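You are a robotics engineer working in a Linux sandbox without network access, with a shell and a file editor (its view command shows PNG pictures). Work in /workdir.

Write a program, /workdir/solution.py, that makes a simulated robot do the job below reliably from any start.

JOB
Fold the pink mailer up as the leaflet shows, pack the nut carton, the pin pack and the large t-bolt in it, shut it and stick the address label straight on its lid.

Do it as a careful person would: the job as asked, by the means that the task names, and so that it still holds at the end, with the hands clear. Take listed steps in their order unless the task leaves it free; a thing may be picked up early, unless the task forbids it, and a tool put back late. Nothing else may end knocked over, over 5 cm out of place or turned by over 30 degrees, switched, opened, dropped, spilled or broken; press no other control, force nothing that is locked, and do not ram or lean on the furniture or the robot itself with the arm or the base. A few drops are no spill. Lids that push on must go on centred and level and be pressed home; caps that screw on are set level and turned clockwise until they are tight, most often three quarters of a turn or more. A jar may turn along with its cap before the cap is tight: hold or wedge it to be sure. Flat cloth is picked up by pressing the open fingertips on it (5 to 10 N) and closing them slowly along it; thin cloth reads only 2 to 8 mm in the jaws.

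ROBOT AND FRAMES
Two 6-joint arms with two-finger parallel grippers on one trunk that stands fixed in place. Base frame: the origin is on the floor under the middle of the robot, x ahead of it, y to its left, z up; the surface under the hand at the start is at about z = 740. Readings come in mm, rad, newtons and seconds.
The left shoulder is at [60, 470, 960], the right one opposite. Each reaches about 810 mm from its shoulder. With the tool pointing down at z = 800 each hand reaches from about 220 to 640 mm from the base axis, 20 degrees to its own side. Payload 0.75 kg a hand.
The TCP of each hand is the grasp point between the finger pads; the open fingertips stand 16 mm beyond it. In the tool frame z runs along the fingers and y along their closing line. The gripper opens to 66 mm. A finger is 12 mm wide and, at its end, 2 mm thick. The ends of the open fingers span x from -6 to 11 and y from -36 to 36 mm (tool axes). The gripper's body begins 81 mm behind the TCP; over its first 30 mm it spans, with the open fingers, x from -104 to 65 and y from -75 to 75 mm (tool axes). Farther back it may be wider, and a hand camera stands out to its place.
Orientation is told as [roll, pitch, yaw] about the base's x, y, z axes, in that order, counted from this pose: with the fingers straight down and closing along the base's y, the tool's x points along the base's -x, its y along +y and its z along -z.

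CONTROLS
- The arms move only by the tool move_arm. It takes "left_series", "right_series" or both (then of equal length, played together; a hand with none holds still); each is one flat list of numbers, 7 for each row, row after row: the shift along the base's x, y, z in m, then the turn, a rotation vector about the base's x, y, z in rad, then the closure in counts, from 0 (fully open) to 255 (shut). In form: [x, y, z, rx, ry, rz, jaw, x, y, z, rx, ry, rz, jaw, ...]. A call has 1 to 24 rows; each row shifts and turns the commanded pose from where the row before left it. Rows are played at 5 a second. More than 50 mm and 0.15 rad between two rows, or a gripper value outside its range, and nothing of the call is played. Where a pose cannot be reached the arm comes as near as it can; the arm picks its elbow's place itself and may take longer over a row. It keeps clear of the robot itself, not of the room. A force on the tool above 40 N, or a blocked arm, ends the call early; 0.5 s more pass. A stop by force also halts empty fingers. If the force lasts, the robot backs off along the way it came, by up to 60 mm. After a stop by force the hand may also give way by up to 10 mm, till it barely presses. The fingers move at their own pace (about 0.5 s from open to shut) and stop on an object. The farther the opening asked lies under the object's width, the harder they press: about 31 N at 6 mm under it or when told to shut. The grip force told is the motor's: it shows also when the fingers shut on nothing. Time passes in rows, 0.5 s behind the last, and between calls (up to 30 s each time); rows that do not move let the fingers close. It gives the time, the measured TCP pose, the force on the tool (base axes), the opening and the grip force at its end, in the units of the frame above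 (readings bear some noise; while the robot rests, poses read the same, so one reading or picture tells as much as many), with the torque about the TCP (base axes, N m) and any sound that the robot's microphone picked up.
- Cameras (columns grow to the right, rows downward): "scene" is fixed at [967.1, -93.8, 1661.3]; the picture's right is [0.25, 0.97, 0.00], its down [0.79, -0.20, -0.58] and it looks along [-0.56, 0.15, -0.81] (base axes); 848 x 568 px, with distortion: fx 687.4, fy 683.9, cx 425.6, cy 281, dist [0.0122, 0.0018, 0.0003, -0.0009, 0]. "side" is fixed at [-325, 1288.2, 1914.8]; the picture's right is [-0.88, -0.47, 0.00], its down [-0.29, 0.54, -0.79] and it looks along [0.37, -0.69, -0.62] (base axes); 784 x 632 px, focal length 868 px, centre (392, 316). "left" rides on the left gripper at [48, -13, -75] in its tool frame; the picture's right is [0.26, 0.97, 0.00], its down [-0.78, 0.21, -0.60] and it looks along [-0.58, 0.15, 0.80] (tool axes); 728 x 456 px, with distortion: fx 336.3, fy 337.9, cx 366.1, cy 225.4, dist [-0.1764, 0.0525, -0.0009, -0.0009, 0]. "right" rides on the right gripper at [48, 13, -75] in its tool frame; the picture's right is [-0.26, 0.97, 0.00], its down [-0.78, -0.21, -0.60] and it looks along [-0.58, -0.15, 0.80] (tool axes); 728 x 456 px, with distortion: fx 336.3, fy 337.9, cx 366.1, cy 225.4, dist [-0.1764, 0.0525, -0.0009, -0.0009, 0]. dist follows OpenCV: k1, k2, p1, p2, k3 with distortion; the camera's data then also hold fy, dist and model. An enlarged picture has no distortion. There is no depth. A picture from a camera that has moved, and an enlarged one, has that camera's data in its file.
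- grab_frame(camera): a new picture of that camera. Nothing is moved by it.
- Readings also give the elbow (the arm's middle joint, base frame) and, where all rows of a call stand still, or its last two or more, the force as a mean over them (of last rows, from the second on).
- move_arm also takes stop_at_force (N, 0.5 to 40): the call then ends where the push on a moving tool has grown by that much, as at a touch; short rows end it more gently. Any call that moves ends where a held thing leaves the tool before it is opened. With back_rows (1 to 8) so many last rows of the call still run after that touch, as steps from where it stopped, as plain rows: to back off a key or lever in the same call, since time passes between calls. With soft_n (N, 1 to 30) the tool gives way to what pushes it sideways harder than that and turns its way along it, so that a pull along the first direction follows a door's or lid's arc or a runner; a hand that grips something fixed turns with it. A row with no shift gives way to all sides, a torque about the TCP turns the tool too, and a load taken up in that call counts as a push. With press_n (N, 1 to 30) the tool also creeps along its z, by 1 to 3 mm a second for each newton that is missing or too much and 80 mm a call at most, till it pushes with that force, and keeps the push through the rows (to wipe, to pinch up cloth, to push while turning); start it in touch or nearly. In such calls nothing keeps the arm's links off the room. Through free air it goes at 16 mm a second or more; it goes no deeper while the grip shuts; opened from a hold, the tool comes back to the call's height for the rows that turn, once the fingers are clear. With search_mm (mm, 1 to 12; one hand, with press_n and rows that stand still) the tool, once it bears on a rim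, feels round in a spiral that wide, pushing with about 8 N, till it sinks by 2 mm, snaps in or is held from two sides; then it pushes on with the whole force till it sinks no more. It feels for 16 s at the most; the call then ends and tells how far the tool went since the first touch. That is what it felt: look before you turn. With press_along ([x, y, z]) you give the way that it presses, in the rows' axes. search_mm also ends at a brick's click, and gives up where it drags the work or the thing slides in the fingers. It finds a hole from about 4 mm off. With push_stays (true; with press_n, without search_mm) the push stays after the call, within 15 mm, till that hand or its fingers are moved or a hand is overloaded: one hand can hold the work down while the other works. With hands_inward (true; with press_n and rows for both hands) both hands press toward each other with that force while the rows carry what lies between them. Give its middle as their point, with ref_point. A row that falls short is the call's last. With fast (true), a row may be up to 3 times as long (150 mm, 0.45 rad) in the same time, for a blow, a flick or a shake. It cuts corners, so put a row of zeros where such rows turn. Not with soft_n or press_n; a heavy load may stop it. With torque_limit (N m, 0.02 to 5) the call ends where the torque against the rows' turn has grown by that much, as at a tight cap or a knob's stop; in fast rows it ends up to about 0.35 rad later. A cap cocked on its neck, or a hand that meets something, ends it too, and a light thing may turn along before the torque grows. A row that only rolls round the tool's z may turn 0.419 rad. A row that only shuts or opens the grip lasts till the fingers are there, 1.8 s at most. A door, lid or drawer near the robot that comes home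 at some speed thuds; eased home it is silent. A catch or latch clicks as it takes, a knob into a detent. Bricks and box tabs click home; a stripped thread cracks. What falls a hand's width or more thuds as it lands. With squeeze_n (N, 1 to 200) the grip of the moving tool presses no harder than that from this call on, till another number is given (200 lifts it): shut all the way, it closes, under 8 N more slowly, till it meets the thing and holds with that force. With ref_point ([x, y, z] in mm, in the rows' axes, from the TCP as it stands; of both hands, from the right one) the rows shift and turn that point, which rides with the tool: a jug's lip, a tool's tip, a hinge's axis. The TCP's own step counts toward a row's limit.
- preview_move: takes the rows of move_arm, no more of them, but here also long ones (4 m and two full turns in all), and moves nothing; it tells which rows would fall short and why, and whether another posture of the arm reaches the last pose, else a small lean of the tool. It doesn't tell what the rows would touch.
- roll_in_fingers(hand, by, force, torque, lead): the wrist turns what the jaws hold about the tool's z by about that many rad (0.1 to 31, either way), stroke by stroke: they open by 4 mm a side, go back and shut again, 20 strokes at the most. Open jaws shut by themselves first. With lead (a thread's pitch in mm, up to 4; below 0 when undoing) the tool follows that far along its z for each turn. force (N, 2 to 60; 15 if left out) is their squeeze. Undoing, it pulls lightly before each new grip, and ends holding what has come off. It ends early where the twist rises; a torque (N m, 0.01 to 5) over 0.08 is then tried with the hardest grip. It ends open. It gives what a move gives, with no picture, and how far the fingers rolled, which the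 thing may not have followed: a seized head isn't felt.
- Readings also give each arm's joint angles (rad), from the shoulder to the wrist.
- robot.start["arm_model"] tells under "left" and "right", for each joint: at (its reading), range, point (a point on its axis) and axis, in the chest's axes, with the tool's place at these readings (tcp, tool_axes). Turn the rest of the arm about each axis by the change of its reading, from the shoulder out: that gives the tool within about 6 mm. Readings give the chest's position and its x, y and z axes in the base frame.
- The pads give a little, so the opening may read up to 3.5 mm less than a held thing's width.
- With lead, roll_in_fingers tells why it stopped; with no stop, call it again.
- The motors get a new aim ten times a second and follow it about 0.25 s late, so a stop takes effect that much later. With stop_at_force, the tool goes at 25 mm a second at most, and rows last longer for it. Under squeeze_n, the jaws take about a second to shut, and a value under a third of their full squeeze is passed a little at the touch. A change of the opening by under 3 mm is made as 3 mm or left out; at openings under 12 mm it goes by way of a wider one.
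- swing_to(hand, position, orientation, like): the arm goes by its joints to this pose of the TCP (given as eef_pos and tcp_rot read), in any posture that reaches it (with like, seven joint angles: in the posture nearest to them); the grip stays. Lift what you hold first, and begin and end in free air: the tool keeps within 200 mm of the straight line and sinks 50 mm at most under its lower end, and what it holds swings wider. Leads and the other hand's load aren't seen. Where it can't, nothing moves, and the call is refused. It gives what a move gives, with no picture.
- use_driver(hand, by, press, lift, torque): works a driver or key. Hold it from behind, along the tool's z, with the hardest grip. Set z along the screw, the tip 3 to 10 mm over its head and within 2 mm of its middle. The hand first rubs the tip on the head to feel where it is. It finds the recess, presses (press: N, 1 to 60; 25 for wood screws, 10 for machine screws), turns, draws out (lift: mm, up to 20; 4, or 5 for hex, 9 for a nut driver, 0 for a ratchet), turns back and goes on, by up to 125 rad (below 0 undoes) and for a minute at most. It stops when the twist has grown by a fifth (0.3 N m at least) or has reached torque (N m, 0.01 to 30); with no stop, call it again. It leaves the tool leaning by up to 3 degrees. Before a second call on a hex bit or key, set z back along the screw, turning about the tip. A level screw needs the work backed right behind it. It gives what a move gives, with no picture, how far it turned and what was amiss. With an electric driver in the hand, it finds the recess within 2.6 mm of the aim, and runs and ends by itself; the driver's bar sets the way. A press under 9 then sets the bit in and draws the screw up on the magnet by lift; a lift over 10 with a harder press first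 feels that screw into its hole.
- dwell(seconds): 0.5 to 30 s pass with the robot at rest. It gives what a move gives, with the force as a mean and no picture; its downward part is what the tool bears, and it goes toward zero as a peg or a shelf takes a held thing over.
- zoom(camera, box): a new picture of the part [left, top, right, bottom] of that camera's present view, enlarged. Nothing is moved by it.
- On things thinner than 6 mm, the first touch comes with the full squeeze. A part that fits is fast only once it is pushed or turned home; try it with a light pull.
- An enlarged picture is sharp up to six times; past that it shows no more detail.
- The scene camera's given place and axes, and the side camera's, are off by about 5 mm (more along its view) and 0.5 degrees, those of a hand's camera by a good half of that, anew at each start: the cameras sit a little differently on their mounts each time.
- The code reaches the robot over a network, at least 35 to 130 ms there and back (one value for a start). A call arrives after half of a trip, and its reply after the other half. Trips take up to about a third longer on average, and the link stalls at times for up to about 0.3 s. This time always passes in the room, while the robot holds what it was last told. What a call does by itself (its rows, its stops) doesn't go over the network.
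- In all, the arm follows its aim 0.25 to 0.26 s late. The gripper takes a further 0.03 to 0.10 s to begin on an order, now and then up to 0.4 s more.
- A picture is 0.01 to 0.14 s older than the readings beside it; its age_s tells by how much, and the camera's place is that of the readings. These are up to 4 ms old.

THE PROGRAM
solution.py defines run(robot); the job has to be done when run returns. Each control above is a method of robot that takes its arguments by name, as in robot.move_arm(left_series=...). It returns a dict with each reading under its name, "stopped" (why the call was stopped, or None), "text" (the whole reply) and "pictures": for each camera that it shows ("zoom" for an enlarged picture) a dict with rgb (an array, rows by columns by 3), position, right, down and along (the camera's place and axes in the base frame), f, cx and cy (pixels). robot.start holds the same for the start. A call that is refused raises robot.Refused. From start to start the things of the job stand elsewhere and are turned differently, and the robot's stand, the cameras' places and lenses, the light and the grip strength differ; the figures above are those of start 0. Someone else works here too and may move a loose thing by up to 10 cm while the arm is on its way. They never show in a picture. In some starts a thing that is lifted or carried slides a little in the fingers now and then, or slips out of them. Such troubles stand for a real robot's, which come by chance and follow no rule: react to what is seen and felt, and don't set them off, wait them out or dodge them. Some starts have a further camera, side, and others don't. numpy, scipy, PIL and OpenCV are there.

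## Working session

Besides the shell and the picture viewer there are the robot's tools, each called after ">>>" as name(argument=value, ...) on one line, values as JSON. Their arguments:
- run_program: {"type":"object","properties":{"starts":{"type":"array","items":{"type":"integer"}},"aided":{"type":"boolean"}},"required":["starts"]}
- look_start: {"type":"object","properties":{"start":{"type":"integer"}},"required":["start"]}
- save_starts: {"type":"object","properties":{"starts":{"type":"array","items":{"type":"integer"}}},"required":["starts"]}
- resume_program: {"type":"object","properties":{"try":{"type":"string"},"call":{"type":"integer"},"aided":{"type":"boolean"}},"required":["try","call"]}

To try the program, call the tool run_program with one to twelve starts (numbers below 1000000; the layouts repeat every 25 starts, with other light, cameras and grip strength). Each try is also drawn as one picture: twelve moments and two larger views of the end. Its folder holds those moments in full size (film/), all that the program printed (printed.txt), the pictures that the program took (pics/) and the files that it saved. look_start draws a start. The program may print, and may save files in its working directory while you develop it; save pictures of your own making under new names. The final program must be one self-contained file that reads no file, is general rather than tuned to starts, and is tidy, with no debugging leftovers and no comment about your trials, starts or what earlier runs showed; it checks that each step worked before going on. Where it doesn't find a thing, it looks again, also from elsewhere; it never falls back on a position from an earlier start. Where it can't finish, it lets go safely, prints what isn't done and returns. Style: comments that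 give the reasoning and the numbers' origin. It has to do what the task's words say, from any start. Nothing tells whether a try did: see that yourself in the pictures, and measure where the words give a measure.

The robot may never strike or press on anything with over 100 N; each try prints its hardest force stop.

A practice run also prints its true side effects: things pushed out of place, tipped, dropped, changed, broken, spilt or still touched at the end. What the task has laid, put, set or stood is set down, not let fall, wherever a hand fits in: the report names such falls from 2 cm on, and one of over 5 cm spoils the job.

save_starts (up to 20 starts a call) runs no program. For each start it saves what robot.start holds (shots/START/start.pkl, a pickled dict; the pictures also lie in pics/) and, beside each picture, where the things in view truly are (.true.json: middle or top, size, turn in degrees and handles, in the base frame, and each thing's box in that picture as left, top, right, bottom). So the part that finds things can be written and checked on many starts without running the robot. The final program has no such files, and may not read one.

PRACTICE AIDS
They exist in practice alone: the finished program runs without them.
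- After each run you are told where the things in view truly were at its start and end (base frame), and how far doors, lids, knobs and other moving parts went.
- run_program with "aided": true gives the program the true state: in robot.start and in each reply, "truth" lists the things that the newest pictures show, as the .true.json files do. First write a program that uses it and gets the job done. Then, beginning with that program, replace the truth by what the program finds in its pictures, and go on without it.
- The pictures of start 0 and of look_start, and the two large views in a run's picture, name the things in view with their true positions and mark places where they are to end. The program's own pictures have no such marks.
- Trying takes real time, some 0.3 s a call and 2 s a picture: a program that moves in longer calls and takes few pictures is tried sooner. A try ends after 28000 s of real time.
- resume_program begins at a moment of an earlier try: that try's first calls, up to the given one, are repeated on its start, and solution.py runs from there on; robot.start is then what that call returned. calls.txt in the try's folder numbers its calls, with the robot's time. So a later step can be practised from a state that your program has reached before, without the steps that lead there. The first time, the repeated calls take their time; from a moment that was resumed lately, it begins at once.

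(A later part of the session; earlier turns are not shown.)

>>> run_program(starts=[1,7,8,9,10,11,12,13,14], aided=true)

```text
start 1: the program ran to its end; ended at 1674 s after 849 calls; force stops 0; side effects: none; picture: runs/059_start1/film.png
truly, at the start (base frame, mm): pink mailer middle [387.0, -165.0, 741.0], turned -108.0 degrees; nut carton middle [470.0, 222.0, 760.0], turned -10.0 degrees; pink mailer inside top [391.0, -166.0, 742.0], turned -108.0 degrees; pin pack middle [400.0, 230.0, 761.0], turned -10.0 degrees; large t-bolt middle [538.0, 210.0, 760.0], turned -10.0 degrees; address label middle [389.0, -475.0, 815.0], turned -61.0 degrees; pink mailer front wall middle [309.0, -140.0, 741.0], turned to 0.0 degrees (shut 90.0, open 0.0); pink mailer right front ear middle [277.0, -242.0, 741.0], turned to -0.0 degrees (shut 90.0, open 0.0); pink mailer right outer wall middle [352.0, -274.0, 741.0], turned to -0.0 degrees (shut 90.0, open 0.0); pink mailer left front ear middle [343.0, -38.0, 741.0], turned to -0.0 degrees (shut 90.0, open 0.0); pink mailer right wall top middle [342.0, -304.0, 741.0], turned to 0.0 degrees (shut 90.0, open 0.0); pink mailer left outer wall middle [422.0, -55.0, 741.0], turned to -0.0 degrees (shut 90.0, open 0.0); pink mailer back wall middle [465.0, -190.0, 741.0], turned to -0.0 degrees (shut 90.0, open 0.0); pink mailer right inner wall middle [333.0, -333.0, 741.0], turned to 0.0 degrees (shut 90.0, open 0.0); pink mailer right back ear middle [431.0, -291.0, 741.0], turned to 0.0 degrees (shut 90.0, open 0.0); pink mailer left wall top middle [432.0, -26.0, 741.0], turned to 0.0 degrees (shut 90.0, open 0.0)
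truly, at the end (base frame, mm): pink mailer middle [371.0, -22.0, 741.0], turned -104.0 degrees; nut carton middle [382.0, -25.0, 750.0], turned -106.0 degrees; pink mailer inside top [375.0, -23.0, 742.0], turned -104.0 degrees; pin pack middle [374.0, -66.0, 751.0], turned -106.0 degrees; large t-bolt middle [387.0, 20.0, 750.0], turned -105.0 degrees; address label middle [361.0, -45.0, 798.0], turned -104.0 degrees; pink mailer right wall top middle [350.0, -103.0, 799.0], turned to 90.0 degrees (shut 90.0, open 0.0); pink mailer left wall top middle [392.0, 59.0, 799.0], turned to 88.9 degrees (shut 90.0, open 0.0); pink mailer right outer wall middle [350.0, -105.0, 770.0], turned to 89.6 degrees (shut 90.0, open 0.0); pink mailer right back ear middle [379.0, -110.0, 768.0], turned to 89.5 degrees (shut 90.0, open 0.0); pink mailer right lid wing middle [352.0, -96.0, 775.0], turned to 91.8 degrees (shut 90.0, open 0.0); pink mailer right inner wall middle [351.0, -100.0, 770.0], turned to 90.2 degrees (shut 90.0, open 0.0); pink mailer right front ear middle [321.0, -95.0, 769.0], turned to 89.5 degrees (shut 90.0, open 0.0); pink mailer left front ear middle [363.0, 67.0, 769.0], turned to 89.5 degrees (shut 90.0, open 0.0); sample board middle [468.0, 222.0, 749.0], turned -10.0 degrees; pink mailer left outer wall middle [393.0, 62.0, 770.0], turned to 89.6 degrees (shut 90.0, open 0.0)
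truly, parts that move: pink mailer front wall turns from 90 (shut) to 0 (open) degrees: 0 at the start, 0 to 150.9 on the way, 89.4 at the end; pink mailer right front ear turns from 90 (shut) to 0 (open) degrees: -0 at the start, -30.4 to 172 on the way, 89.5 at the end; pink mailer right outer wall turns from 90 (shut) to 0 (open) degrees: -0 at the start, -0.1 to 90.4 on the way, 89.6 at the end; pink mailer left front ear turns from 90 (shut) to 0 (open) degrees: -0 at the start, -30.4 to 172 on the way, 89.5 at the end; pink mailer right wall top turns from 90 (shut) to 0 (open) degrees: 0 at the start, 0 to 103.3 on the way, 90 at the end; pink mailer left outer wall turns from 90 (shut) to 0 (open) degrees: -0 at the start, -0.1 to 90.5 on the way, 89.6 at the end; pink mailer back wall turns from 90 (shut) to 0 (open) degrees: -0 at the start, -0.1 to 91.4 on the way, 90.8 at the end; pink mailer right inner wall turns from 90 (shut) to 0 (open) degrees: 0 at the start, 0 to 106.8 on the way, 90.2 at the end
end: call 849 t 1674 cpu 59 retries [('lift the front', 2), ('fold the left wing', 2), ('shut the lid', 2)] last press the label down

start 7: the program ran to its end; ended at 1575 s after 818 calls; force stops 0; side effects: none; picture: runs/059_start7/film.png
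truly, at the start (base frame, mm): pink mailer middle [298.0, -80.0, 741.0], turned -76.0 degrees; nut carton middle [430.0, 344.0, 760.0], turned 76.0 degrees; pink mailer inside top [302.0, -79.0, 742.0], turned -76.0 degrees; pin pack middle [417.0, 275.0, 761.0], turned 76.0 degrees; large t-bolt middle [447.0, 412.0, 760.0], turned 76.0 degrees; address label middle [389.0, -389.0, 815.0], turned -95.0 degrees; pink mailer front wall middle [218.0, -99.0, 741.0], turned to 0.0 degrees (shut 90.0, open 0.0); sample board middle [430.0, 344.0, 749.0], turned 76.0 degrees; pink mailer back wall middle [378.0, -60.0, 741.0], turned to -0.0 degrees (shut 90.0, open 0.0); pink mailer left outer wall middle [271.0, 32.0, 741.0], turned to -0.0 degrees (shut 90.0, open 0.0); pink mailer left inner wall middle [256.0, 92.0, 741.0], turned to 0.0 degrees (shut 90.0, open 0.0); pink mailer left front ear middle [194.0, 5.0, 741.0], turned to -0.0 degrees (shut 90.0, open 0.0); pink mailer left back ear middle [351.0, 43.0, 741.0], turned to 0.0 degrees (shut 90.0, open 0.0); pink mailer left lid wing middle [435.0, 55.0, 741.0], turned to 0.0 degrees (shut 90.0, open 0.0); pink mailer right outer wall middle [325.0, -192.0, 741.0], turned to -0.0 degrees (shut 90.0, open 0.0); pink mailer right front ear middle [245.0, -203.0, 741.0], turned to -0.0 degrees (shut 90.0, open 0.0)
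truly, at the end (base frame, mm): pink mailer middle [310.0, -1.0, 741.0], turned -126.0 degrees; nut carton middle [324.0, 8.0, 750.0], turned -130.0 degrees; pink mailer inside top [313.0, -4.0, 742.0], turned -126.0 degrees; pin pack middle [283.0, -13.0, 751.0], turned -133.0 degrees; large t-bolt middle [347.0, 41.0, 750.0], turned -128.0 degrees; address label middle [389.0, -389.0, 815.0], turned -95.0 degrees; pink mailer right lid wing middle [281.0, -78.0, 848.0], turned to 86.7 degrees (shut 90.0, open 0.0); pink mailer left lid wing middle [375.0, 52.0, 848.0], turned to 80.6 degrees (shut 90.0, open 0.0); pink mailer left wall top middle [359.0, 67.0, 799.0], turned to 88.9 degrees (shut 90.0, open 0.0); pink mailer tuck flap middle [317.0, -6.0, 908.0], turned to 66.8 degrees (shut 90.0, open 0.0); pink mailer left front ear middle [334.0, 84.0, 769.0], turned to 89.5 degrees (shut 90.0, open 0.0); pink mailer lid middle [345.0, -27.0, 850.0], turned to 9.0 degrees (shut 90.0, open 0.0); pink mailer right wall top middle [261.0, -69.0, 799.0], turned to 89.4 degrees (shut 90.0, open 0.0); pink mailer left outer wall middle [360.0, 68.0, 770.0], turned to 89.6 degrees (shut 90.0, open 0.0); pink mailer left inner wall middle [357.0, 65.0, 771.0], turned to 91.5 degrees (shut 90.0, open 0.0); pink mailer right back ear middle [285.0, -87.0, 768.0], turned to 89.5 degrees (shut 90.0, open 0.0)
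truly, parts that move: pink mailer front wall turns from 90 (shut) to 0 (open) degrees: 0 at the start, 0 to 150.7 on the way, 89.3 at the end; pink mailer back wall turns from 90 (shut) to 0 (open) degrees: -0 at the start, -0 to 91.3 on the way, 91.2 at the end; pink mailer left outer wall turns from 90 (shut) to 0 (open) degrees: -0 at the start, -0.1 to 90.4 on the way, 89.6 at the end; pink mailer left inner wall turns from 90 (shut) to 0 (open) degrees: 0 at the start, -0.1 to 106.5 on the way, 91.5 at the end; pink mailer left front ear turns from 90 (shut) to 0 (open) degrees: -0 at the start, -29 to 172 on the way, 89.5 at the end; pink mailer left back ear turns from 90 (shut) to 0 (open) degrees: 0 at the start, -0.1 to 172 on the way, 89.5 at the end; pink mailer left lid wing turns from 90 (shut) to 0 (open) degrees: 0 at the start, 0 to 172 on the way, 80.6 at the end; pink mailer right outer wall turns from 90 (shut) to 0 (open) degrees: -0 at the start, -0.5 to 90.4 on the way, 89.6 at the end
[818] Giving up: the mailer does not look as it should. Not done: shut the lid, stick the label on, press the label down
end: call 818 t 1572 cpu 60 retries [('lift the front', 2), ('fold the left wing', 2)] last lower the lid

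start 8: the program ran to its end; ended at 2178 s after 1181 calls; force stops 0; side effects: none; picture: runs/059_start8/film.png
truly, at the start (base frame, mm): pink mailer middle [359.0, -187.0, 741.0], turned -68.0 degrees; nut carton middle [444.0, 263.0, 760.0], turned 30.0 degrees; pink mailer inside top [363.0, -185.0, 742.0], turned -68.0 degrees; pin pack middle [385.0, 225.0, 761.0], turned 30.0 degrees; large t-bolt middle [505.0, 298.0, 760.0], turned 30.0 degrees; address label middle [446.0, -447.0, 815.0], turned -65.0 degrees; pink mailer front wall middle [283.0, -217.0, 741.0], turned to 0.0 degrees (shut 90.0, open 0.0); sample board middle [444.0, 263.0, 749.0], turned 30.0 degrees; pink mailer right outer wall middle [402.0, -294.0, 741.0], turned to -0.0 degrees (shut 90.0, open 0.0); pink mailer right front ear middle [323.0, -316.0, 741.0], turned to -0.0 degrees (shut 90.0, open 0.0); pink mailer back wall middle [436.0, -156.0, 741.0], turned to -0.0 degrees (shut 90.0, open 0.0); pink mailer left inner wall middle [294.0, -22.0, 741.0], turned to 0.0 degrees (shut 90.0, open 0.0); pink mailer right wall top middle [413.0, -323.0, 741.0], turned to 0.0 degrees (shut 90.0, open 0.0); pink mailer right back ear middle [474.0, -256.0, 741.0], turned to 0.0 degrees (shut 90.0, open 0.0); pink mailer right inner wall middle [424.0, -351.0, 741.0], turned to 0.0 degrees (shut 90.0, open 0.0); pink mailer left wall top middle [305.0, -51.0, 741.0], turned to 0.0 degrees (shut 90.0, open 0.0)
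truly, at the end (base frame, mm): pink mailer middle [244.0, 11.0, 741.0], turned -92.0 degrees; nut carton middle [252.0, 12.0, 750.0], turned -95.0 degrees; pink mailer inside top [248.0, 11.0, 742.0], turned -92.0 degrees; pin pack middle [227.0, -34.0, 751.0], turned -98.0 degrees; large t-bolt middle [239.0, 57.0, 750.0], turned -91.0 degrees; address label middle [446.0, -447.0, 815.0], turned -65.0 degrees; pink mailer left lid wing middle [267.0, 96.0, 846.0], turned to 67.3 degrees (shut 90.0, open 0.0); pink mailer right lid wing middle [259.0, -68.0, 846.0], turned to 88.4 degrees (shut 90.0, open 0.0); pink mailer left wall top middle [247.0, 94.0, 799.0], turned to 97.4 degrees (shut 90.0, open 0.0); pink mailer right wall top middle [241.0, -73.0, 799.0], turned to 85.7 degrees (shut 90.0, open 0.0); pink mailer tuck flap middle [244.0, 11.0, 903.0], turned to 69.8 degrees (shut 90.0, open 0.0); pink mailer left outer wall middle [247.0, 97.0, 770.0], turned to 89.6 degrees (shut 90.0, open 0.0); pink mailer right back ear middle [270.0, -74.0, 768.0], turned to 89.8 degrees (shut 90.0, open 0.0); pink mailer left back ear middle [277.0, 93.0, 768.0], turned to 89.6 degrees (shut 90.0, open 0.0); pink mailer right outer wall middle [241.0, -75.0, 770.0], turned to 89.6 degrees (shut 90.0, open 0.0); pink mailer left inner wall middle [247.0, 92.0, 770.0], turned to 82.3 degrees (shut 90.0, open 0.0)
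truly, parts that move: pink mailer front wall turns from 90 (shut) to 0 (open) degrees: 0 at the start, 0 to 150.4 on the way, 90.6 at the end; pink mailer right outer wall turns from 90 (shut) to 0 (open) degrees: -0 at the start, -0.1 to 90.4 on the way, 89.6 at the end; pink mailer right front ear turns from 90 (shut) to 0 (open) degrees: -0 at the start, -27.9 to 172 on the way, 89.9 at the end; pink mailer back wall turns from 90 (shut) to 0 (open) degrees: -0 at the start, -0.5 to 91.4 on the way, 91.3 at the end; pink mailer left inner wall turns from 90 (shut) to 0 (open) degrees: 0 at the start, 0 to 108.3 on the way, 82.3 at the end; pink mailer right wall top turns from 90 (shut) to 0 (open) degrees: 0 at the start, 0 to 102.9 on the way, 85.7 at the end; pink mailer right back ear turns from 90 (shut) to 0 (open) degrees: 0 at the start, -0.1 to 172 on the way, 89.8 at the end; pink mailer right inner wall turns from 90 (shut) to 0 (open) degrees: 0 at the start, 0 to 108.7 on the way, 94.4 at the end
[960] fold the right wing: the hands cannot get at the box
[980] fold the right wing: the hands cannot get at the box
[1181] Giving up: could not lower the lid. Not done: lower the lid, shut the lid, stick the label on, press the label down
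end: call 1181 t 2178 cpu 110 retries [('lift the front', 3), ('lift the right back ear', 3), ('fold the right wing', 4), ('lower the lid', 7)] last lower the lid

start 9: the program ran to its end; ended at 1751 s after 879 calls; force stops 0; side effects: none; picture: runs/059_start9/film.png
truly, at the start (base frame, mm): pink mailer middle [304.0, -67.0, 741.0], turned -67.0 degrees; nut carton middle [425.0, 367.0, 760.0], turned -54.0 degrees; pink mailer inside top [307.0, -65.0, 742.0], turned -67.0 degrees; pin pack middle [381.0, 421.0, 761.0], turned -54.0 degrees; large t-bolt middle [467.0, 311.0, 760.0], turned -54.0 degrees; address label middle [359.0, -374.0, 815.0], turned -63.0 degrees; pink mailer back wall middle [379.0, -34.0, 741.0], turned to -0.0 degrees (shut 90.0, open 0.0); pink mailer right outer wall middle [349.0, -172.0, 741.0], turned to -0.0 degrees (shut 90.0, open 0.0); pink mailer right back ear middle [420.0, -133.0, 741.0], turned to 0.0 degrees (shut 90.0, open 0.0); pink mailer front wall middle [228.0, -99.0, 741.0], turned to 0.0 degrees (shut 90.0, open 0.0); pink mailer right wall top middle [361.0, -201.0, 741.0], turned to 0.0 degrees (shut 90.0, open 0.0); pink mailer right front ear middle [271.0, -197.0, 741.0], turned to -0.0 degrees (shut 90.0, open 0.0); pink mailer lid middle [454.0, -2.0, 741.0], turned to -0.0 degrees (shut 90.0, open 0.0); pink mailer right inner wall middle [374.0, -229.0, 741.0], turned to 0.0 degrees (shut 90.0, open 0.0); pink mailer left back ear middle [336.0, 63.0, 741.0], turned to 0.0 degrees (shut 90.0, open 0.0); pink mailer left outer wall middle [258.0, 39.0, 741.0], turned to -0.0 degrees (shut 90.0, open 0.0)
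truly, at the end (base frame, mm): pink mailer middle [390.0, -20.0, 741.0], turned -105.0 degrees; nut carton middle [399.0, -22.0, 750.0], turned 75.0 degrees; pink mailer inside top [394.0, -21.0, 742.0], turned -105.0 degrees; pin pack middle [393.0, -65.0, 751.0], turned -105.0 degrees; large t-bolt middle [407.0, 22.0, 750.0], turned 74.0 degrees; address label middle [379.0, -49.0, 798.0], turned -105.0 degrees; pink mailer right wall top middle [369.0, -101.0, 799.0], turned to 89.3 degrees (shut 90.0, open 0.0); label feeder middle [397.0, -354.0, 777.0], turned -63.0 degrees; pink mailer right outer wall middle [368.0, -103.0, 770.0], turned to 89.6 degrees (shut 90.0, open 0.0); pink mailer right lid wing middle [370.0, -95.0, 775.0], turned to 90.9 degrees (shut 90.0, open 0.0); pink mailer right inner wall middle [369.0, -99.0, 770.0], turned to 90.9 degrees (shut 90.0, open 0.0); pink mailer right back ear middle [397.0, -109.0, 768.0], turned to 89.5 degrees (shut 90.0, open 0.0); pink mailer left wall top middle [412.0, 60.0, 799.0], turned to 89.1 degrees (shut 90.0, open 0.0); pink mailer right front ear middle [339.0, -93.0, 769.0], turned to 89.5 degrees (shut 90.0, open 0.0); pink mailer left front ear middle [383.0, 68.0, 769.0], turned to 89.5 degrees (shut 90.0, open 0.0); pink mailer left outer wall middle [413.0, 63.0, 770.0], turned to 89.6 degrees (shut 90.0, open 0.0)
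truly, parts that move: pink mailer back wall turns from 90 (shut) to 0 (open) degrees: -0 at the start, -0.8 to 91.3 on the way, 90.8 at the end; pink mailer right outer wall turns from 90 (shut) to 0 (open) degrees: -0 at the start, -0.1 to 90.5 on the way, 89.6 at the end; pink mailer right back ear turns from 90 (shut) to 0 (open) degrees: 0 at the start, -0.1 to 172 on the way, 89.5 at the end; pink mailer front wall turns from 90 (shut) to 0 (open) degrees: 0 at the start, 0 to 150.2 on the way, 89.4 at the end; pink mailer right wall top turns from 90 (shut) to 0 (open) degrees: 0 at the start, 0 to 103.1 on the way, 89.3 at the end; pink mailer right front ear turns from 90 (shut) to 0 (open) degrees: -0 at the start, -27.7 to 172 on the way, 89.5 at the end; pink mailer lid turns from 90 (shut) to 0 (open) degrees: -0 at the start, -3.7 to 91.5 on the way, 91.5 at the end; pink mailer right inner wall turns from 90 (shut) to 0 (open) degrees: 0 at the start, 0 to 107.6 on the way, 90.9 at the end
end: call 879 t 1751 cpu 63 retries [('fold the left front ear', 5), ('fold the left wing', 4)] last press the label down

start 10: the program ran to its end; ended at 1157 s after 561 calls; force stops 0; side effects: none; picture: runs/059_start10/film.png
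truly, at the start (base frame, mm): pink mailer middle [319.0, -91.0, 741.0], turned -93.0 degrees; nut carton middle [342.0, 288.0, 760.0], turned -36.0 degrees; pink mailer inside top [323.0, -91.0, 742.0], turned -93.0 degrees; pin pack middle [283.0, 326.0, 761.0], turned -36.0 degrees; large t-bolt middle [399.0, 247.0, 760.0], turned -36.0 degrees; address label middle [307.0, -372.0, 815.0], turned -115.0 degrees; sample board middle [342.0, 288.0, 749.0], turned -36.0 degrees; pink mailer front wall middle [237.0, -86.0, 741.0], turned to 0.0 degrees (shut 90.0, open 0.0); pink mailer left front ear middle [244.0, 20.0, 741.0], turned to -0.0 degrees (shut 90.0, open 0.0); pink mailer left outer wall middle [325.0, 24.0, 741.0], turned to -0.0 degrees (shut 90.0, open 0.0); pink mailer right front ear middle [232.0, -193.0, 741.0], turned to -0.0 degrees (shut 90.0, open 0.0); pink mailer back wall middle [401.0, -95.0, 741.0], turned to -0.0 degrees (shut 90.0, open 0.0); pink mailer left wall top middle [326.0, 55.0, 741.0], turned to 0.0 degrees (shut 90.0, open 0.0); pink mailer right outer wall middle [313.0, -205.0, 741.0], turned to -0.0 degrees (shut 90.0, open 0.0); pink mailer left inner wall middle [328.0, 86.0, 741.0], turned to 0.0 degrees (shut 90.0, open 0.0); pink mailer left back ear middle [405.0, 12.0, 741.0], turned to 0.0 degrees (shut 90.0, open 0.0)
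truly, at the end (base frame, mm): pink mailer middle [389.0, -34.0, 741.0], turned -93.0 degrees; nut carton middle [398.0, -37.0, 750.0], turned -96.0 degrees; pink mailer inside top [393.0, -34.0, 742.0], turned -93.0 degrees; pin pack middle [397.0, -79.0, 751.0], turned 87.0 degrees; large t-bolt middle [392.0, 7.0, 750.0], turned 87.0 degrees; address label middle [307.0, -372.0, 815.0], turned -115.0 degrees; pink mailer right lid wing middle [439.0, -136.0, 853.0], turned to 0.2 degrees (shut 90.0, open 0.0); pink mailer left lid wing middle [449.0, 62.0, 853.0], turned to 0.2 degrees (shut 90.0, open 0.0); label feeder middle [346.0, -390.0, 777.0], turned -115.0 degrees; pink mailer left wall top middle [393.0, 49.0, 799.0], turned to 89.2 degrees (shut 90.0, open 0.0); pink mailer right wall top middle [385.0, -118.0, 799.0], turned to 88.3 degrees (shut 90.0, open 0.0); sample board middle [343.0, 287.0, 749.0], turned -36.0 degrees; pink mailer left front ear middle [362.0, 51.0, 769.0], turned to 89.5 degrees (shut 90.0, open 0.0); pink mailer left outer wall middle [393.0, 52.0, 770.0], turned to 89.6 degrees (shut 90.0, open 0.0); pink mailer right outer wall middle [385.0, -120.0, 770.0], turned to 89.6 degrees (shut 90.0, open 0.0); pink mailer left inner wall middle [393.0, 47.0, 770.0], turned to 91.2 degrees (shut 90.0, open 0.0)
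truly, parts that move: pink mailer front wall turns from 90 (shut) to 0 (open) degrees: 0 at the start, 0 to 149.4 on the way, 89.2 at the end; pink mailer left front ear turns from 90 (shut) to 0 (open) degrees: -0 at the start, -27.7 to 172 on the way, 89.5 at the end; pink mailer left outer wall turns from 90 (shut) to 0 (open) degrees: -0 at the start, -0.1 to 90.4 on the way, 89.6 at the end; pink mailer right front ear turns from 90 (shut) to 0 (open) degrees: -0 at the start, -27.7 to 172 on the way, 89.5 at the end; pink mailer back wall turns from 90 (shut) to 0 (open) degrees: -0 at the start, -0 to 90.5 on the way, 89.2 at the end; pink mailer left wall top turns from 90 (shut) to 0 (open) degrees: 0 at the start, 0 to 102.6 on the way, 89.2 at the end; pink mailer right outer wall turns from 90 (shut) to 0 (open) degrees: -0 at the start, -0.1 to 90.5 on the way, 89.6 at the end; pink mailer left inner wall turns from 90 (shut) to 0 (open) degrees: 0 at the start, 0 to 106.2 on the way, 91.2 at the end
[533] pack the large t-bolt: the large t-bolt is not in the box
[550] pack the large t-bolt: the hands cannot get at the large t-bolt
[553] pack the large t-bolt: there is no room for the hands
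[555] pack the large t-bolt: there is no room for the hands
[557] pack the large t-bolt: there is no room for the hands
[559] pack the large t-bolt: there is no room for the hands
[561] Giving up: could not pack the large t-bolt. Not done: pack the large t-bolt, fold the flap, fold the left wing, fold the right wing, lower the lid, shut the lid, stick the label on, press the label down
end: call 561 t 1132 cpu 69 retries [('pack the large t-bolt', 7)] last pack the large t-bolt

start 11: the program ran to its end; ended at 1347 s after 692 calls; force stops 0; side effects: none; picture: runs/059_start11/film.png
truly, at the start (base frame, mm): pink mailer middle [344.0, -124.0, 741.0], turned -106.0 degrees; nut carton middle [425.0, 282.0, 760.0], turned 5.0 degrees; pink mailer inside top [348.0, -125.0, 742.0], turned -106.0 degrees; pin pack middle [355.0, 272.0, 761.0], turned 5.0 degrees; large t-bolt middle [495.0, 288.0, 760.0], turned 5.0 degrees; address label middle [344.0, -365.0, 815.0], turned -117.0 degrees; sample board middle [425.0, 282.0, 749.0], turned 5.0 degrees; pink mailer left inner wall middle [394.0, 46.0, 741.0], turned to 0.0 degrees (shut 90.0, open 0.0); pink mailer front wall middle [266.0, -101.0, 741.0], turned to 0.0 degrees (shut 90.0, open 0.0); pink mailer left front ear middle [297.0, 2.0, 741.0], turned to -0.0 degrees (shut 90.0, open 0.0); pink mailer left wall top middle [385.0, 17.0, 741.0], turned to 0.0 degrees (shut 90.0, open 0.0); pink mailer right front ear middle [237.0, -204.0, 741.0], turned to -0.0 degrees (shut 90.0, open 0.0); pink mailer left outer wall middle [376.0, -13.0, 741.0], turned to -0.0 degrees (shut 90.0, open 0.0); pink mailer right outer wall middle [312.0, -234.0, 741.0], turned to -0.0 degrees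 (shut 90.0, open 0.0); pink mailer back wall middle [424.0, -147.0, 741.0], turned to -0.0 degrees (shut 90.0, open 0.0); pink mailer right wall top middle [304.0, -264.0, 741.0], turned to 0.0 degrees (shut 90.0, open 0.0)
truly, at the end (base frame, mm): pink mailer middle [355.0, -16.0, 741.0], turned -101.0 degrees; nut carton middle [366.0, -15.0, 750.0], turned -100.0 degrees; pink mailer inside top [359.0, -16.0, 742.0], turned -101.0 degrees; pin pack middle [358.0, -61.0, 751.0], turned -102.0 degrees; large t-bolt middle [369.0, 21.0, 750.0], turned -100.0 degrees; address label middle [344.0, -34.0, 798.0], turned -99.0 degrees; pink mailer right wall top middle [339.0, -98.0, 799.0], turned to 88.8 degrees (shut 90.0, open 0.0); pink mailer left wall top middle [370.0, 67.0, 799.0], turned to 90.2 degrees (shut 90.0, open 0.0); label feeder middle [382.0, -385.0, 777.0], turned -117.0 degrees; pink mailer right outer wall middle [339.0, -100.0, 770.0], turned to 89.6 degrees (shut 90.0, open 0.0); pink mailer right lid wing middle [340.0, -93.0, 775.0], turned to 88.1 degrees (shut 90.0, open 0.0); pink mailer right inner wall middle [340.0, -96.0, 771.0], turned to 91.3 degrees (shut 90.0, open 0.0); pink mailer right front ear middle [309.0, -92.0, 769.0], turned to 89.5 degrees (shut 90.0, open 0.0); pink mailer right back ear middle [368.0, -103.0, 768.0], turned to 89.5 degrees (shut 90.0, open 0.0); pink mailer left front ear middle [340.0, 72.0, 769.0], turned to 89.5 degrees (shut 90.0, open 0.0); sample board middle [425.0, 282.0, 749.0], turned 5.0 degrees
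truly, parts that move: pink mailer left inner wall turns from 90 (shut) to 0 (open) degrees: 0 at the start, 0 to 105.2 on the way, 90 at the end; pink mailer front wall turns from 90 (shut) to 0 (open) degrees: 0 at the start, -0.3 to 150.3 on the way, 89.4 at the end; pink mailer left front ear turns from 90 (shut) to 0 (open) degrees: -0 at the start, -27.7 to 172 on the way, 89.5 at the end; pink mailer left wall top turns from 90 (shut) to 0 (open) degrees: 0 at the start, 0 to 101.6 on the way, 90.2 at the end; pink mailer right front ear turns from 90 (shut) to 0 (open) degrees: -0 at the start, -27.7 to 172 on the way, 89.5 at the end; pink mailer left outer wall turns from 90 (shut) to 0 (open) degrees: -0 at the start, -0.1 to 90 on the way, 89.6 at the end; pink mailer right outer wall turns from 90 (shut) to 0 (open) degrees: -0 at the start, -0.1 to 90.4 on the way, 89.6 at the end; pink mailer back wall turns from 90 (shut) to 0 (open) degrees: -0 at the start, -0.2 to 91.4 on the way, 90.8 at the end
end: call 692 t 1346 cpu 51 retries [('lift the left back ear', 2), ('shut the lid', 2)] last press the label down

start 12: the program ran to its end; ended at 86 s after 62 calls; force stops 0; side effects: none; picture: runs/059_start12/film.png
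truly, at the start (base frame, mm): pink mailer middle [284.0, -31.0, 741.0], turned -103.0 degrees; nut carton middle [331.0, 397.0, 760.0], turned 88.0 degrees; pink mailer inside top [288.0, -32.0, 742.0], turned -103.0 degrees; pin pack middle [333.0, 327.0, 761.0], turned 88.0 degrees; large t-bolt middle [334.0, 467.0, 760.0], turned 88.0 degrees; address label middle [255.0, -354.0, 815.0], turned -63.0 degrees; sample board middle [331.0, 397.0, 749.0], turned 88.0 degrees; pink mailer front wall middle [204.0, -13.0, 741.0], turned to 0.0 degrees (shut 90.0, open 0.0); pink mailer back wall middle [365.0, -50.0, 741.0], turned to -0.0 degrees (shut 90.0, open 0.0); pink mailer left outer wall middle [310.0, 81.0, 741.0], turned to -0.0 degrees (shut 90.0, open 0.0); pink mailer left front ear middle [230.0, 91.0, 741.0], turned to -0.0 degrees (shut 90.0, open 0.0); pink mailer left back ear middle [387.0, 55.0, 741.0], turned to 0.0 degrees (shut 90.0, open 0.0); pink mailer left wall top middle [317.0, 111.0, 741.0], turned to 0.0 degrees (shut 90.0, open 0.0); pink mailer right outer wall middle [259.0, -143.0, 741.0], turned to -0.0 degrees (shut 90.0, open 0.0); pink mailer right front ear middle [182.0, -117.0, 741.0], turned to -0.0 degrees (shut 90.0, open 0.0); pink mailer right back ear middle [339.0, -153.0, 741.0], turned to 0.0 degrees (shut 90.0, open 0.0)
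truly, at the end (base frame, mm): pink mailer middle [284.0, -31.0, 741.0], turned -103.0 degrees; nut carton middle [331.0, 397.0, 760.0], turned 88.0 degrees; pink mailer inside top [288.0, -32.0, 742.0], turned -103.0 degrees; pin pack middle [333.0, 327.0, 761.0], turned 88.0 degrees; large t-bolt middle [334.0, 467.0, 760.0], turned 88.0 degrees; address label middle [255.0, -354.0, 815.0], turned -63.0 degrees; label feeder middle [294.0, -335.0, 777.0], turned -63.0 degrees; pink mailer right inner wall middle [245.0, -204.0, 741.0], turned to 0.0 degrees (shut 90.0, open 0.0); pink mailer left inner wall middle [324.0, 141.0, 741.0], turned to 0.0 degrees (shut 90.0, open 0.0); pink mailer right wall top middle [252.0, -174.0, 741.0], turned to 0.0 degrees (shut 90.0, open 0.0); pink mailer left wall top middle [317.0, 111.0, 741.0], turned to 0.0 degrees (shut 90.0, open 0.0); pink mailer left front ear middle [230.0, 91.0, 741.0], turned to -0.0 degrees (shut 90.0, open 0.0); pink mailer right outer wall middle [259.0, -143.0, 741.0], turned to -0.0 degrees (shut 90.0, open 0.0); pink mailer left outer wall middle [310.0, 81.0, 741.0], turned to -0.0 degrees (shut 90.0, open 0.0); pink mailer right back ear middle [339.0, -153.0, 741.0], turned to 0.0 degrees (shut 90.0, open 0.0); pink mailer right lid wing middle [423.0, -165.0, 741.0], turned to 0.0 degrees (shut 90.0, open 0.0)
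truly, parts that move: pink mailer front wall turns from 90 (shut) to 0 (open) degrees: 0 at the start, 0 to 0 on the way, 0 at the end; pink mailer back wall turns from 90 (shut) to 0 (open) degrees: -0 at the start, -0 to -0 on the way, -0 at the end; pink mailer left outer wall turns from 90 (shut) to 0 (open) degrees: -0 at the start, -0 to -0 on the way, -0 at the end; pink mailer left front ear turns from 90 (shut) to 0 (open) degrees: -0 at the start, -0 to -0 on the way, -0 at the end; pink mailer left back ear turns from 90 (shut) to 0 (open) degrees: 0 at the start, 0 to 0 on the way, 0 at the end; pink mailer left wall top turns from 90 (shut) to 0 (open) degrees: 0 at the start, 0 to 0 on the way, 0 at the end; pink mailer right outer wall turns from 90 (shut) to 0 (open) degrees: -0 at the start, -0 to -0 on the way, -0 at the end; pink mailer right front ear turns from 90 (shut) to 0 (open) degrees: -0 at the start, -0 to -0 on the way, -0 at the end
[62] Giving up: the mailer does not look as it should. Not done: lift the left inner, lift the right inner, lift the front, fold the front, lift the left back ear, fold the left back ear, lift the right back ear, fold the right back ear, raise the back, fold the left front ear, fold the right front ear, form the box, pack the nut carton, pack the pin pack, pack the large t-bolt, fold the flap, fold the left wing, fold the right wing, lower the lid, shut the lid, stick the label on, press the label down
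end: call 62 t 84 cpu 8 retries [] last None

start 13: the program ran to its end; ended at 1319 s after 687 calls; force stops 0; side effects: none; picture: runs/059_start13/film.png
truly, at the start (base frame, mm): pink mailer middle [262.0, -201.0, 741.0], turned -101.0 degrees; nut carton middle [395.0, 197.0, 760.0], turned 138.0 degrees; pink mailer inside top [266.0, -202.0, 742.0], turned -101.0 degrees; pin pack middle [450.0, 153.0, 761.0], turned 138.0 degrees; large t-bolt middle [343.0, 243.0, 760.0], turned 138.0 degrees; address label middle [323.0, -430.0, 815.0], turned -122.0 degrees; pink mailer right lid wing middle [404.0, -330.0, 741.0], turned to 0.0 degrees (shut 90.0, open 0.0); label feeder middle [360.0, -453.0, 777.0], turned -122.0 degrees; pink mailer lid middle [422.0, -233.0, 741.0], turned to -0.0 degrees (shut 90.0, open 0.0); pink mailer right back ear middle [320.0, -321.0, 741.0], turned to 0.0 degrees (shut 90.0, open 0.0); pink mailer tuck flap middle [499.0, -248.0, 741.0], turned to -0.0 degrees (shut 90.0, open 0.0); pink mailer back wall middle [343.0, -217.0, 741.0], turned to -0.0 degrees (shut 90.0, open 0.0); pink mailer right outer wall middle [239.0, -314.0, 741.0], turned to -0.0 degrees (shut 90.0, open 0.0); pink mailer right wall top middle [233.0, -344.0, 741.0], turned to 0.0 degrees (shut 90.0, open 0.0); pink mailer right inner wall middle [227.0, -374.0, 741.0], turned to 0.0 degrees (shut 90.0, open 0.0); pink mailer left lid wing middle [443.0, -136.0, 741.0], turned to 0.0 degrees (shut 90.0, open 0.0)
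truly, at the end (base frame, mm): pink mailer middle [365.0, -23.0, 741.0], turned -108.0 degrees; nut carton middle [377.0, -29.0, 750.0], turned 71.0 degrees; pink mailer inside top [369.0, -24.0, 742.0], turned -108.0 degrees; pin pack middle [450.0, 153.0, 761.0], turned 138.0 degrees; large t-bolt middle [343.0, 243.0, 760.0], turned 138.0 degrees; address label middle [323.0, -430.0, 815.0], turned -122.0 degrees; pink mailer right lid wing middle [386.0, -134.0, 853.0], turned to 0.2 degrees (shut 90.0, open 0.0); pink mailer left lid wing middle [449.0, 54.0, 853.0], turned to 0.3 degrees (shut 90.0, open 0.0); pink mailer right wall top middle [339.0, -102.0, 799.0], turned to 89.4 degrees (shut 90.0, open 0.0); pink mailer tuck flap middle [418.0, -40.0, 930.0], turned to 0.0 degrees (shut 90.0, open 0.0); sample board middle [395.0, 197.0, 749.0], turned 138.0 degrees; pink mailer left wall top middle [392.0, 57.0, 799.0], turned to 90.2 degrees (shut 90.0, open 0.0); pink mailer right outer wall middle [338.0, -104.0, 770.0], turned to 89.6 degrees (shut 90.0, open 0.0); pink mailer right inner wall middle [339.0, -100.0, 771.0], turned to 91.0 degrees (shut 90.0, open 0.0); pink mailer lid middle [417.0, -40.0, 851.0], turned to -0.2 degrees (shut 90.0, open 0.0); pink mailer left front ear middle [363.0, 66.0, 769.0], turned to 89.5 degrees (shut 90.0, open 0.0)
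truly, parts that move: pink mailer right lid wing turns from 90 (shut) to 0 (open) degrees: 0 at the start, 0 to 0.3 on the way, 0.2 at the end; pink mailer lid turns from 90 (shut) to 0 (open) degrees: -0 at the start, -0.3 to 0.1 on the way, -0.2 at the end; pink mailer right back ear turns from 90 (shut) to 0 (open) degrees: 0 at the start, -0.1 to 172 on the way, 89.5 at the end; pink mailer tuck flap turns from 90 (shut) to 0 (open) degrees: -0 at the start, -0 to 0.1 on the way, 0 at the end; pink mailer back wall turns from 90 (shut) to 0 (open) degrees: -0 at the start, -0.6 to 89.4 on the way, 89.4 at the end; pink mailer right outer wall turns from 90 (shut) to 0 (open) degrees: -0 at the start, -0.1 to 90.5 on the way, 89.6 at the end; pink mailer right wall top turns from 90 (shut) to 0 (open) degrees: 0 at the start, 0 to 103.2 on the way, 89.4 at the end; pink mailer right inner wall turns from 90 (shut) to 0 (open) degrees: 0 at the start, 0 to 105.8 on the way, 91 at the end
[687] Giving up: the mailer does not look as it should. Not done: pack the pin pack, pack the large t-bolt, fold the flap, fold the left wing, fold the right wing, lower the lid, shut the lid, stick the label on, press the label down
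end: call 687 t 1318 cpu 69 retries [('lift the front', 2), ('lift the left back ear', 2), ('lift the right back ear', 3)] last pack the nut carton

start 14: the program ran to its end; ended at 2254 s after 1222 calls; force stops 0; side effects: none; picture: runs/059_start14/film.png
truly, at the start (base frame, mm): pink mailer middle [426.0, -172.0, 741.0], turned -96.0 degrees; nut carton middle [490.0, 168.0, 760.0], turned -94.0 degrees; pink mailer inside top [430.0, -172.0, 742.0], turned -96.0 degrees; pin pack middle [491.0, 238.0, 761.0], turned -94.0 degrees; large t-bolt middle [485.0, 98.0, 760.0], turned -94.0 degrees; address label middle [495.0, -450.0, 815.0], turned -112.0 degrees; pink mailer front wall middle [344.0, -163.0, 741.0], turned to 0.0 degrees (shut 90.0, open 0.0); pink mailer right front ear middle [335.0, -270.0, 741.0], turned to -0.0 degrees (shut 90.0, open 0.0); pink mailer left front ear middle [357.0, -57.0, 741.0], turned to -0.0 degrees (shut 90.0, open 0.0); pink mailer right outer wall middle [414.0, -286.0, 741.0], turned to -0.0 degrees (shut 90.0, open 0.0); pink mailer left outer wall middle [438.0, -57.0, 741.0], turned to -0.0 degrees (shut 90.0, open 0.0); pink mailer right wall top middle [411.0, -317.0, 741.0], turned to 0.0 degrees (shut 90.0, open 0.0); pink mailer left wall top middle [441.0, -26.0, 741.0], turned to 0.0 degrees (shut 90.0, open 0.0); pink mailer back wall middle [508.0, -180.0, 741.0], turned to -0.0 degrees (shut 90.0, open 0.0); pink mailer right inner wall middle [408.0, -348.0, 741.0], turned to 0.0 degrees (shut 90.0, open 0.0); pink mailer left inner wall middle [444.0, 4.0, 741.0], turned to 0.0 degrees (shut 90.0, open 0.0)
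truly, at the end (base frame, mm): pink mailer middle [271.0, 15.0, 741.0], turned -116.0 degrees; nut carton middle [270.0, -15.0, 750.0], turned -114.0 degrees; pink mailer inside top [274.0, 13.0, 742.0], turned -116.0 degrees; pin pack middle [257.0, -51.0, 751.0], turned 64.0 degrees; large t-bolt middle [272.0, 22.0, 750.0], turned -121.0 degrees; address label middle [495.0, -450.0, 815.0], turned -112.0 degrees; pink mailer left lid wing middle [328.0, 81.0, 848.0], turned to 68.6 degrees (shut 90.0, open 0.0); pink mailer right lid wing middle [254.0, -65.0, 848.0], turned to 87.0 degrees (shut 90.0, open 0.0); pink mailer left wall top middle [308.0, 90.0, 799.0], turned to 98.0 degrees (shut 90.0, open 0.0); pink mailer tuck flap middle [277.0, 11.0, 908.0], turned to 65.4 degrees (shut 90.0, open 0.0); pink mailer left front ear middle [281.0, 103.0, 769.0], turned to 89.5 degrees (shut 90.0, open 0.0); pink mailer left outer wall middle [309.0, 92.0, 770.0], turned to 89.6 degrees (shut 90.0, open 0.0); pink mailer left inner wall middle [307.0, 88.0, 770.0], turned to 82.4 degrees (shut 90.0, open 0.0); pink mailer right wall top middle [234.0, -60.0, 799.0], turned to 88.8 degrees (shut 90.0, open 0.0); pink mailer lid middle [309.0, -4.0, 850.0], turned to 9.7 degrees (shut 90.0, open 0.0); pink mailer left back ear middle [334.0, 77.0, 768.0], turned to 89.5 degrees (shut 90.0, open 0.0)
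truly, parts that move: pink mailer front wall turns from 90 (shut) to 0 (open) degrees: 0 at the start, 0 to 150.1 on the way, 89.3 at the end; pink mailer right front ear turns from 90 (shut) to 0 (open) degrees: -0 at the start, -27.7 to 172 on the way, 89.5 at the end; pink mailer left front ear turns from 90 (shut) to 0 (open) degrees: -0 at the start, -27.7 to 172 on the way, 89.5 at the end; pink mailer right outer wall turns from 90 (shut) to 0 (open) degrees: -0 at the start, -0.1 to 90.4 on the way, 89.6 at the end; pink mailer left outer wall turns from 90 (shut) to 0 (open) degrees: -0 at the start, -0.1 to 91 on the way, 89.6 at the end; pink mailer right wall top turns from 90 (shut) to 0 (open) degrees: 0 at the start, -0.3 to 102.7 on the way, 88.8 at the end; pink mailer left wall top turns from 90 (shut) to 0 (open) degrees: 0 at the start, 0 to 100.6 on the way, 98 at the end; pink mailer back wall turns from 90 (shut) to 0 (open) degrees: -0 at the start, -0.1 to 91.3 on the way, 91.2 at the end
[1046] fold the left wing: the hands cannot get at the box
[1222] Giving up: the mailer does not look as it should. Not done: shut the lid, stick the label on, press the label down
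end: call 1222 t 2252 cpu 144 retries [('lift the front', 2), ('lift the left back ear', 2), ('lift the right back ear', 2), ('fold the left wing', 2)] last lower the lid
```

```bash
cd /workdir; cp -r src src_059; for s in 7 8 14; do echo "--- $s"; grep -n -A200 "== fold the flap" runs/059_start$s/log.txt | grep -v "fold_on_lid\|^.*share" | cut -d- -f2- | cut -c1-170 | head -48; done
```

```text
--- 7
135: 699 == fold the flap 1
     plan flap r ([215.5, -30.0, -0.4, 1.0], 0.2) ([172.0, 58.0, -1.1, 1.0], 0.1)
 724 1402s seen (388.3 -23.9 -5.2) true (386 -25 -5) t0 lid=0/? flap=65/66 sh [0.95, 0.92]
 724 == fold the left wing 1
     plan left wing l ([150.0, 77.5, -0.4, 1.0], 0.3) ([-10.0, -117.5, 0.5, -1.0], 0.9)
 748 1451s seen (386.1 -26.3 -5.3) true (385 -27 -5) t0 lid=-1/? lw=68/65 sh [0.94, 0.92]
 748 == fold the left wing 2
     plan left wing l ([150.0, 77.5, -0.4, 1.0], 0.3) ([-10.0, -117.5, 0.5, -1.0], 0.9)
 772 1500s seen (385.7 -29.3 -5.8) true (384 -31 -6) t0 lid=-2/? lw=83/80 sh [0.93, 0.9]
 772 == fold the right wing 1
     plan right wing r ([158.0, -77.5, 0.2, 1.0], 0.4) ([-10.0, 117.5, -0.5, 1.0], 0.9)
 794 1539s seen (384.1 -28.4 -6.1) true (383 -29 -6) t0 lid=-1/? rw=90/86 sh [0.94, 0.93]
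 794 == lower the lid 1
     plan lid r ([0.0, -0.2, 1.0], 0.3)
 798     lower_lid 2185 true (383 -29 -6) t0 back=89 flap=66 lw=80 rw=86 r dP [-2.3 -1.6 -8. ] F [3. 4. 2.] op 0.0
 801     lower_lid 2186 true (310 -1 -36) t0 back=91 lid=10 flap=70 lw=80 rw=86 r dP [-2.8 -2.   2.4] F [1. 1. 3.] op 0.0
 803     lower_lid 2187 true (310 -1 -36) t0 back=91 lid=9 flap=66 lw=80 rw=86 r dP [1.1 0.8 2.2] F [ 0. -0. -4.] op 0.0
>> Giving up: the mailer does not look as it should. Not done: shut the lid, stick the label on, press the label down
--- 8
151: 748 == fold the flap 1
     plan flap r ([215.5, -30.0, -0.2, -1.0], 0.1) ([172.0, 58.0, -1.1, 1.0], 0.1)
 775 1512s seen (373.7 -23.6 -8.8) true (378 -20 -9) t0 lid=0/? flap=67/69 sh [0.95, 0.92]
 775 == fold the left wing 1
     plan left wing l ([150.0, 77.5, -0.4, 1.0], 0.3) ([-10.0, -117.5, 0.5, -1.0], 1.3)
 799 1560s seen (372.5 -26.9 -9.0) true (376 -24 -9) t0 lid=-2/? lw=90/86 sh [0.96, 0.92]
 799 == fold the right wing 1
     plan right wing r ([150.0, -77.5, 0.4, -1.0], 0.4) ([-10.0, 117.5, -0.5, 1.0], 1.0)
 825 1612s seen (367.9 -23.7 -10.1) true (373 -21 -10) t0 lid=10/? lw=90/80 rw=1/21 sh [0.95, 0.93]
  PLACE [390. -10.] 0 edge 205.0 cpu 74
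 842 1641s seen (359.7 -16.2 -5.3) true (362 -13 -5) t0 flap=67/62 lw=90/71 rw=1/21 sh [0.82, 0.84]
 860 1670s seen (357.5 -11.2 -5.5) true (362 -9 -5) t0 flap=67/57 lw=90/71 rw=1/21 sh [0.88, 0.83]
 876 1696s seen (356.3 -6.9 -5.9) true (360 -5 -6) t0 flap=67/57 lw=90/71 rw=1/21 sh [0.88, 0.83]
 893 1724s seen (364.5 -11.5 -6.5) true (359 -8 -6) t0 lw=90/71 rw=1/11 sh [0.79, 0.82]
 918 1755s seen (354.8 -6.2 -6.8) true (358 -4 -6) t0 flap=67/61 lw=90/77 rw=1/11 sh [0.88, 0.81, 0.87]
 942 1785s seen (352.5 -9.3 -6.4) true (357 -6 -6) t0 flap=67/61 lw=90/77 rw=1/11 sh [0.87, 0.81, 0.89]
  PLACE [390.   0.] 0 edge 205.0 cpu 84
 960 1815s seen (347.2 -7.1 -6.1) true (351 -5 -6) t0 lw=90/67 rw=1/11 sh [0.86, 0.81]
>> fold the right wing: the hands cannot get at the box
 962 1815s seen (346.8 -7.1 -5.6) true (351 -5 -6) t0 lid=4/? lw=90/67 rw=12/11 sh [0.96, 0.9]
  PLACE [390.   0.] 0 edge 205.0 cpu 89
 980 1846s seen (341.8 -5.4 -3.9) true (346 -3 -4) t0 flap=67/58 lw=90/67 sh [0.91, 0.9]
>> fold the right wing: the hands cannot get at the box
 982 1846s seen (341.4 -5.6 -3.8) true (346 -3 -4) t0 lid=2/? flap=67/58 lw=90/67 rw=15/11 sh [0.91, 0.91]
  PLACE [390. -20.] 0 edge 205.0 cpu 94
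1002 1881s seen (340.6 -13.3 -3.9) true (345 -11 -4) t0 flap=67/55 lw=90/67 ri=90/93 rw=15/11 sh [0.88, 0.87]
1018 1911s seen (375.0 -22.8 13.3) true (369 -25 13) t0 lw=90/67 ri=90/93 rw=15/11 sh [0.9, 0.92]
1031 1935s seen (372.2 -26.9 14.1) true (368 -27 13) t0 lw=90/67 ri=90/93 rw=15/11 sh [0.88, 0.9]
1046 1959s seen (367.8 -29.2 13.7) true (366 -29 13) t0 lw=90/67 rt=90/86 ri=90/94 rw=15/11 sh [0.82, 0.93]
1061 1983s seen (369.1 -30.0 13.5) true (366 -29 13) t0 lw=90/67 rt=90/86 ri=90/94 rw=15/11 sh [0.83, 0.92]
1075 2006s seen (367.1 -30.1 13.0) true (364 -29 13) t0 lw=90/67 rt=90/85 ri=90/94 rw=15/11 sh [0.83, 0.9]
1075 == fold the right wing 4
     plan right wing r ([150.0, -77.5, 0.2, 1.0], 0.2) ([-10.0, 117.5, -0.6, -1.0], 5.3)
1099 2051s seen (358.9 -28.6 12.5) true (363 -26 13) t0 lid=-1/? lw=90/67 rt=90/85 rw=88/88 sh [0.96, 0.97]
1099 == lower the lid 1
     plan lid l ([0.0, 0.4, 1.0], 0.3)
1102     lower_lid 2185 true (363 -26 13) t0 back=89 flap=69 lw=67 rt=85 ri=94 l dP [-1.   0.  -3.4] F [ 1. -0.  2.] op 0.0
1105     lower_lid 2186 true (307 -31 -12) t0 front=89 back=91 lid=26 flap=69 lt=98 li=82 lw=62 rt=85 l dP [9.4 3.9 9.8] F [ 3.  1. 12.] op 0.0
1107     lower_lid 2187 true (278 -28 -25) t0 back=91 lid=12 flap=69 lt=98 li=82 lw=67 rt=85 l dP [ 2.   0.1 -1.4] F [ 0.  0. -4.] op 0.0
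1115 2076s seen (273.8 -31.0 -25.3) true (278 -28 -25) t0 lid=14/12 flap=66/69 lt=90/98 li=90/82 lw=90/67 rt=90/85 sh [0.86, 0.91]
1115 == lower the lid 2
     plan lid r ([0.0, 0.0, -1.0], 0.0)
1118     lower_lid 2185 true (278 -28 -25) t0 back=91 lid=12 flap=69 lt=98 li=82 lw=67 rt=85 ri=94 r dP [-0.7 -1.7 -4.3] F [0. 1. 2.] op 0.0
1121     lower_lid 2186 true (258 -9 -24) t0 back=91 lid=25 flap=69 lt=98 li=82 lw=63 rt=85 ri=94 r dP [22.9 -9.   6.6] F [ 7. -2.  9.] op 0.0
1123     lower_lid 2187 true (250 1 -16) t0 front=89 back=91 lid=13 flap=69 lt=98 lw=67 rt=85 ri=94 r dP [3.3 0.4 0.6] F [ 1. -0. -4.] op 0.0
1131 2100s seen (244.4 -1.1 -15.7) true (250 1 -16) t0 lid=13/12 flap=67/69 lt=90/98 li=90/82 lw=90/67 rt=90/85 sh [0.79, 0.88]
1131 == lower the lid 3
     plan lid r ([0.0, 0.0, -1.0], 0.0)
--- 14
176:1003 == fold the flap 1
     plan flap r ([215.5, -30.0, -0.0, 1.0], 0.0) ([172.0, 58.0, -1.1, 1.0], 0.1)
1028 1939s seen (326.9 -20.7 -21.9) true (330 -20 -22) t0 lid=0/0 flap=63/65 sh [0.94, 0.9]
  PLACE [380. -40.] -8 edge 255.0 cpu 128
1046 1970s seen (317.3 -15.9 -15.9) true (320 -15 -16) t0 flap=63/51 sh [0.92, 0.83]
>> fold the left wing: the hands cannot get at the box
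1048 1970s seen (317.0 -15.8 -15.8) true (320 -15 -16) t0 lid=-1/? flap=63/51 lw=2/0 sh [0.94, 0.85]
1048 == fold the left wing 2
     plan left wing l ([150.0, 77.5, -0.2, -1.0], 0.3) ([-25.0, -117.5, 0.2, -1.0], 2.6)
1069 2007s seen (316.1 -18.5 -16.3) true (319 -17 -16) t0 lid=-3/? flap=63/52 lw=89/88 sh [0.95, 0.89]
  PLACE [380. -20.] -4 edge 255.0 cpu 133
1087 2038s seen (317.0 -15.2 -18.9) true (321 -14 -18) t0 flap=63/51 lw=89/68 sh [0.93, 0.83]
1105 2064s seen (314.9 -9.3 -18.7) true (319 -9 -18) t0 flap=63/51 lw=89/68 sh [0.91, 0.86]
1123 2092s seen (329.1 -12.2 -28.0) true (332 -11 -28) t0 flap=63/51 lw=89/68 sh [0.94, 0.89]
1142 2124s seen (338.1 -12.4 -20.2) true (342 -12 -20) t0 flap=63/51 lw=89/68 sh [0.94, 0.82]
1159 2150s seen (339.8 -9.0 -22.8) true (343 -8 -21) t0 flap=63/51 lw=89/68 sh [0.93, 0.85]
1178 2180s seen (337.0 -7.6 -23.0) true (342 -7 -21) t0 flap=63/51 lw=89/68 sh [0.9, 0.82]
1178 == fold the right wing 1
     plan right wing r ([150.0, -77.5, 0.4, -1.0], 0.5) ([-10.0, 117.5, -0.5, 1.0], 1.2)
1201 2228s seen (337.6 -1.7 -23.2) true (340 -2 -23) t0 lid=-2/? flap=63/51 lw=89/68 rw=90/87 sh [0.93, 0.9]
1201 == lower the lid 1
     plan lid r ([0.0, -0.2, -1.0], 0.1)
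1204     lower_lid 2185 true (340 -2 -23) t0 back=89 flap=51 lw=68 rw=87 r dP [-1.5 -1.3 -4.9] F [-1.  1.  2.] op 0.0
1207     lower_lid 2186 true (271 15 -26) t0 back=91 lid=12 flap=76 lt=98 li=82 lw=68 rw=87 r dP [-1.4 -2.4 -1.6] F [1. 1. 3.] op 0.0
1209     lower_lid 2187 true (271 15 -26) t0 back=91 lid=9 flap=65 lt=98 li=82 lw=68 rw=87 r dP [ 0.2 -0.7 -2.7] F [ 0.  0. -3.] op 0.0
>> Giving up: the mailer does not look as it should. Not done: shut the lid, stick the label on, press the label down
```

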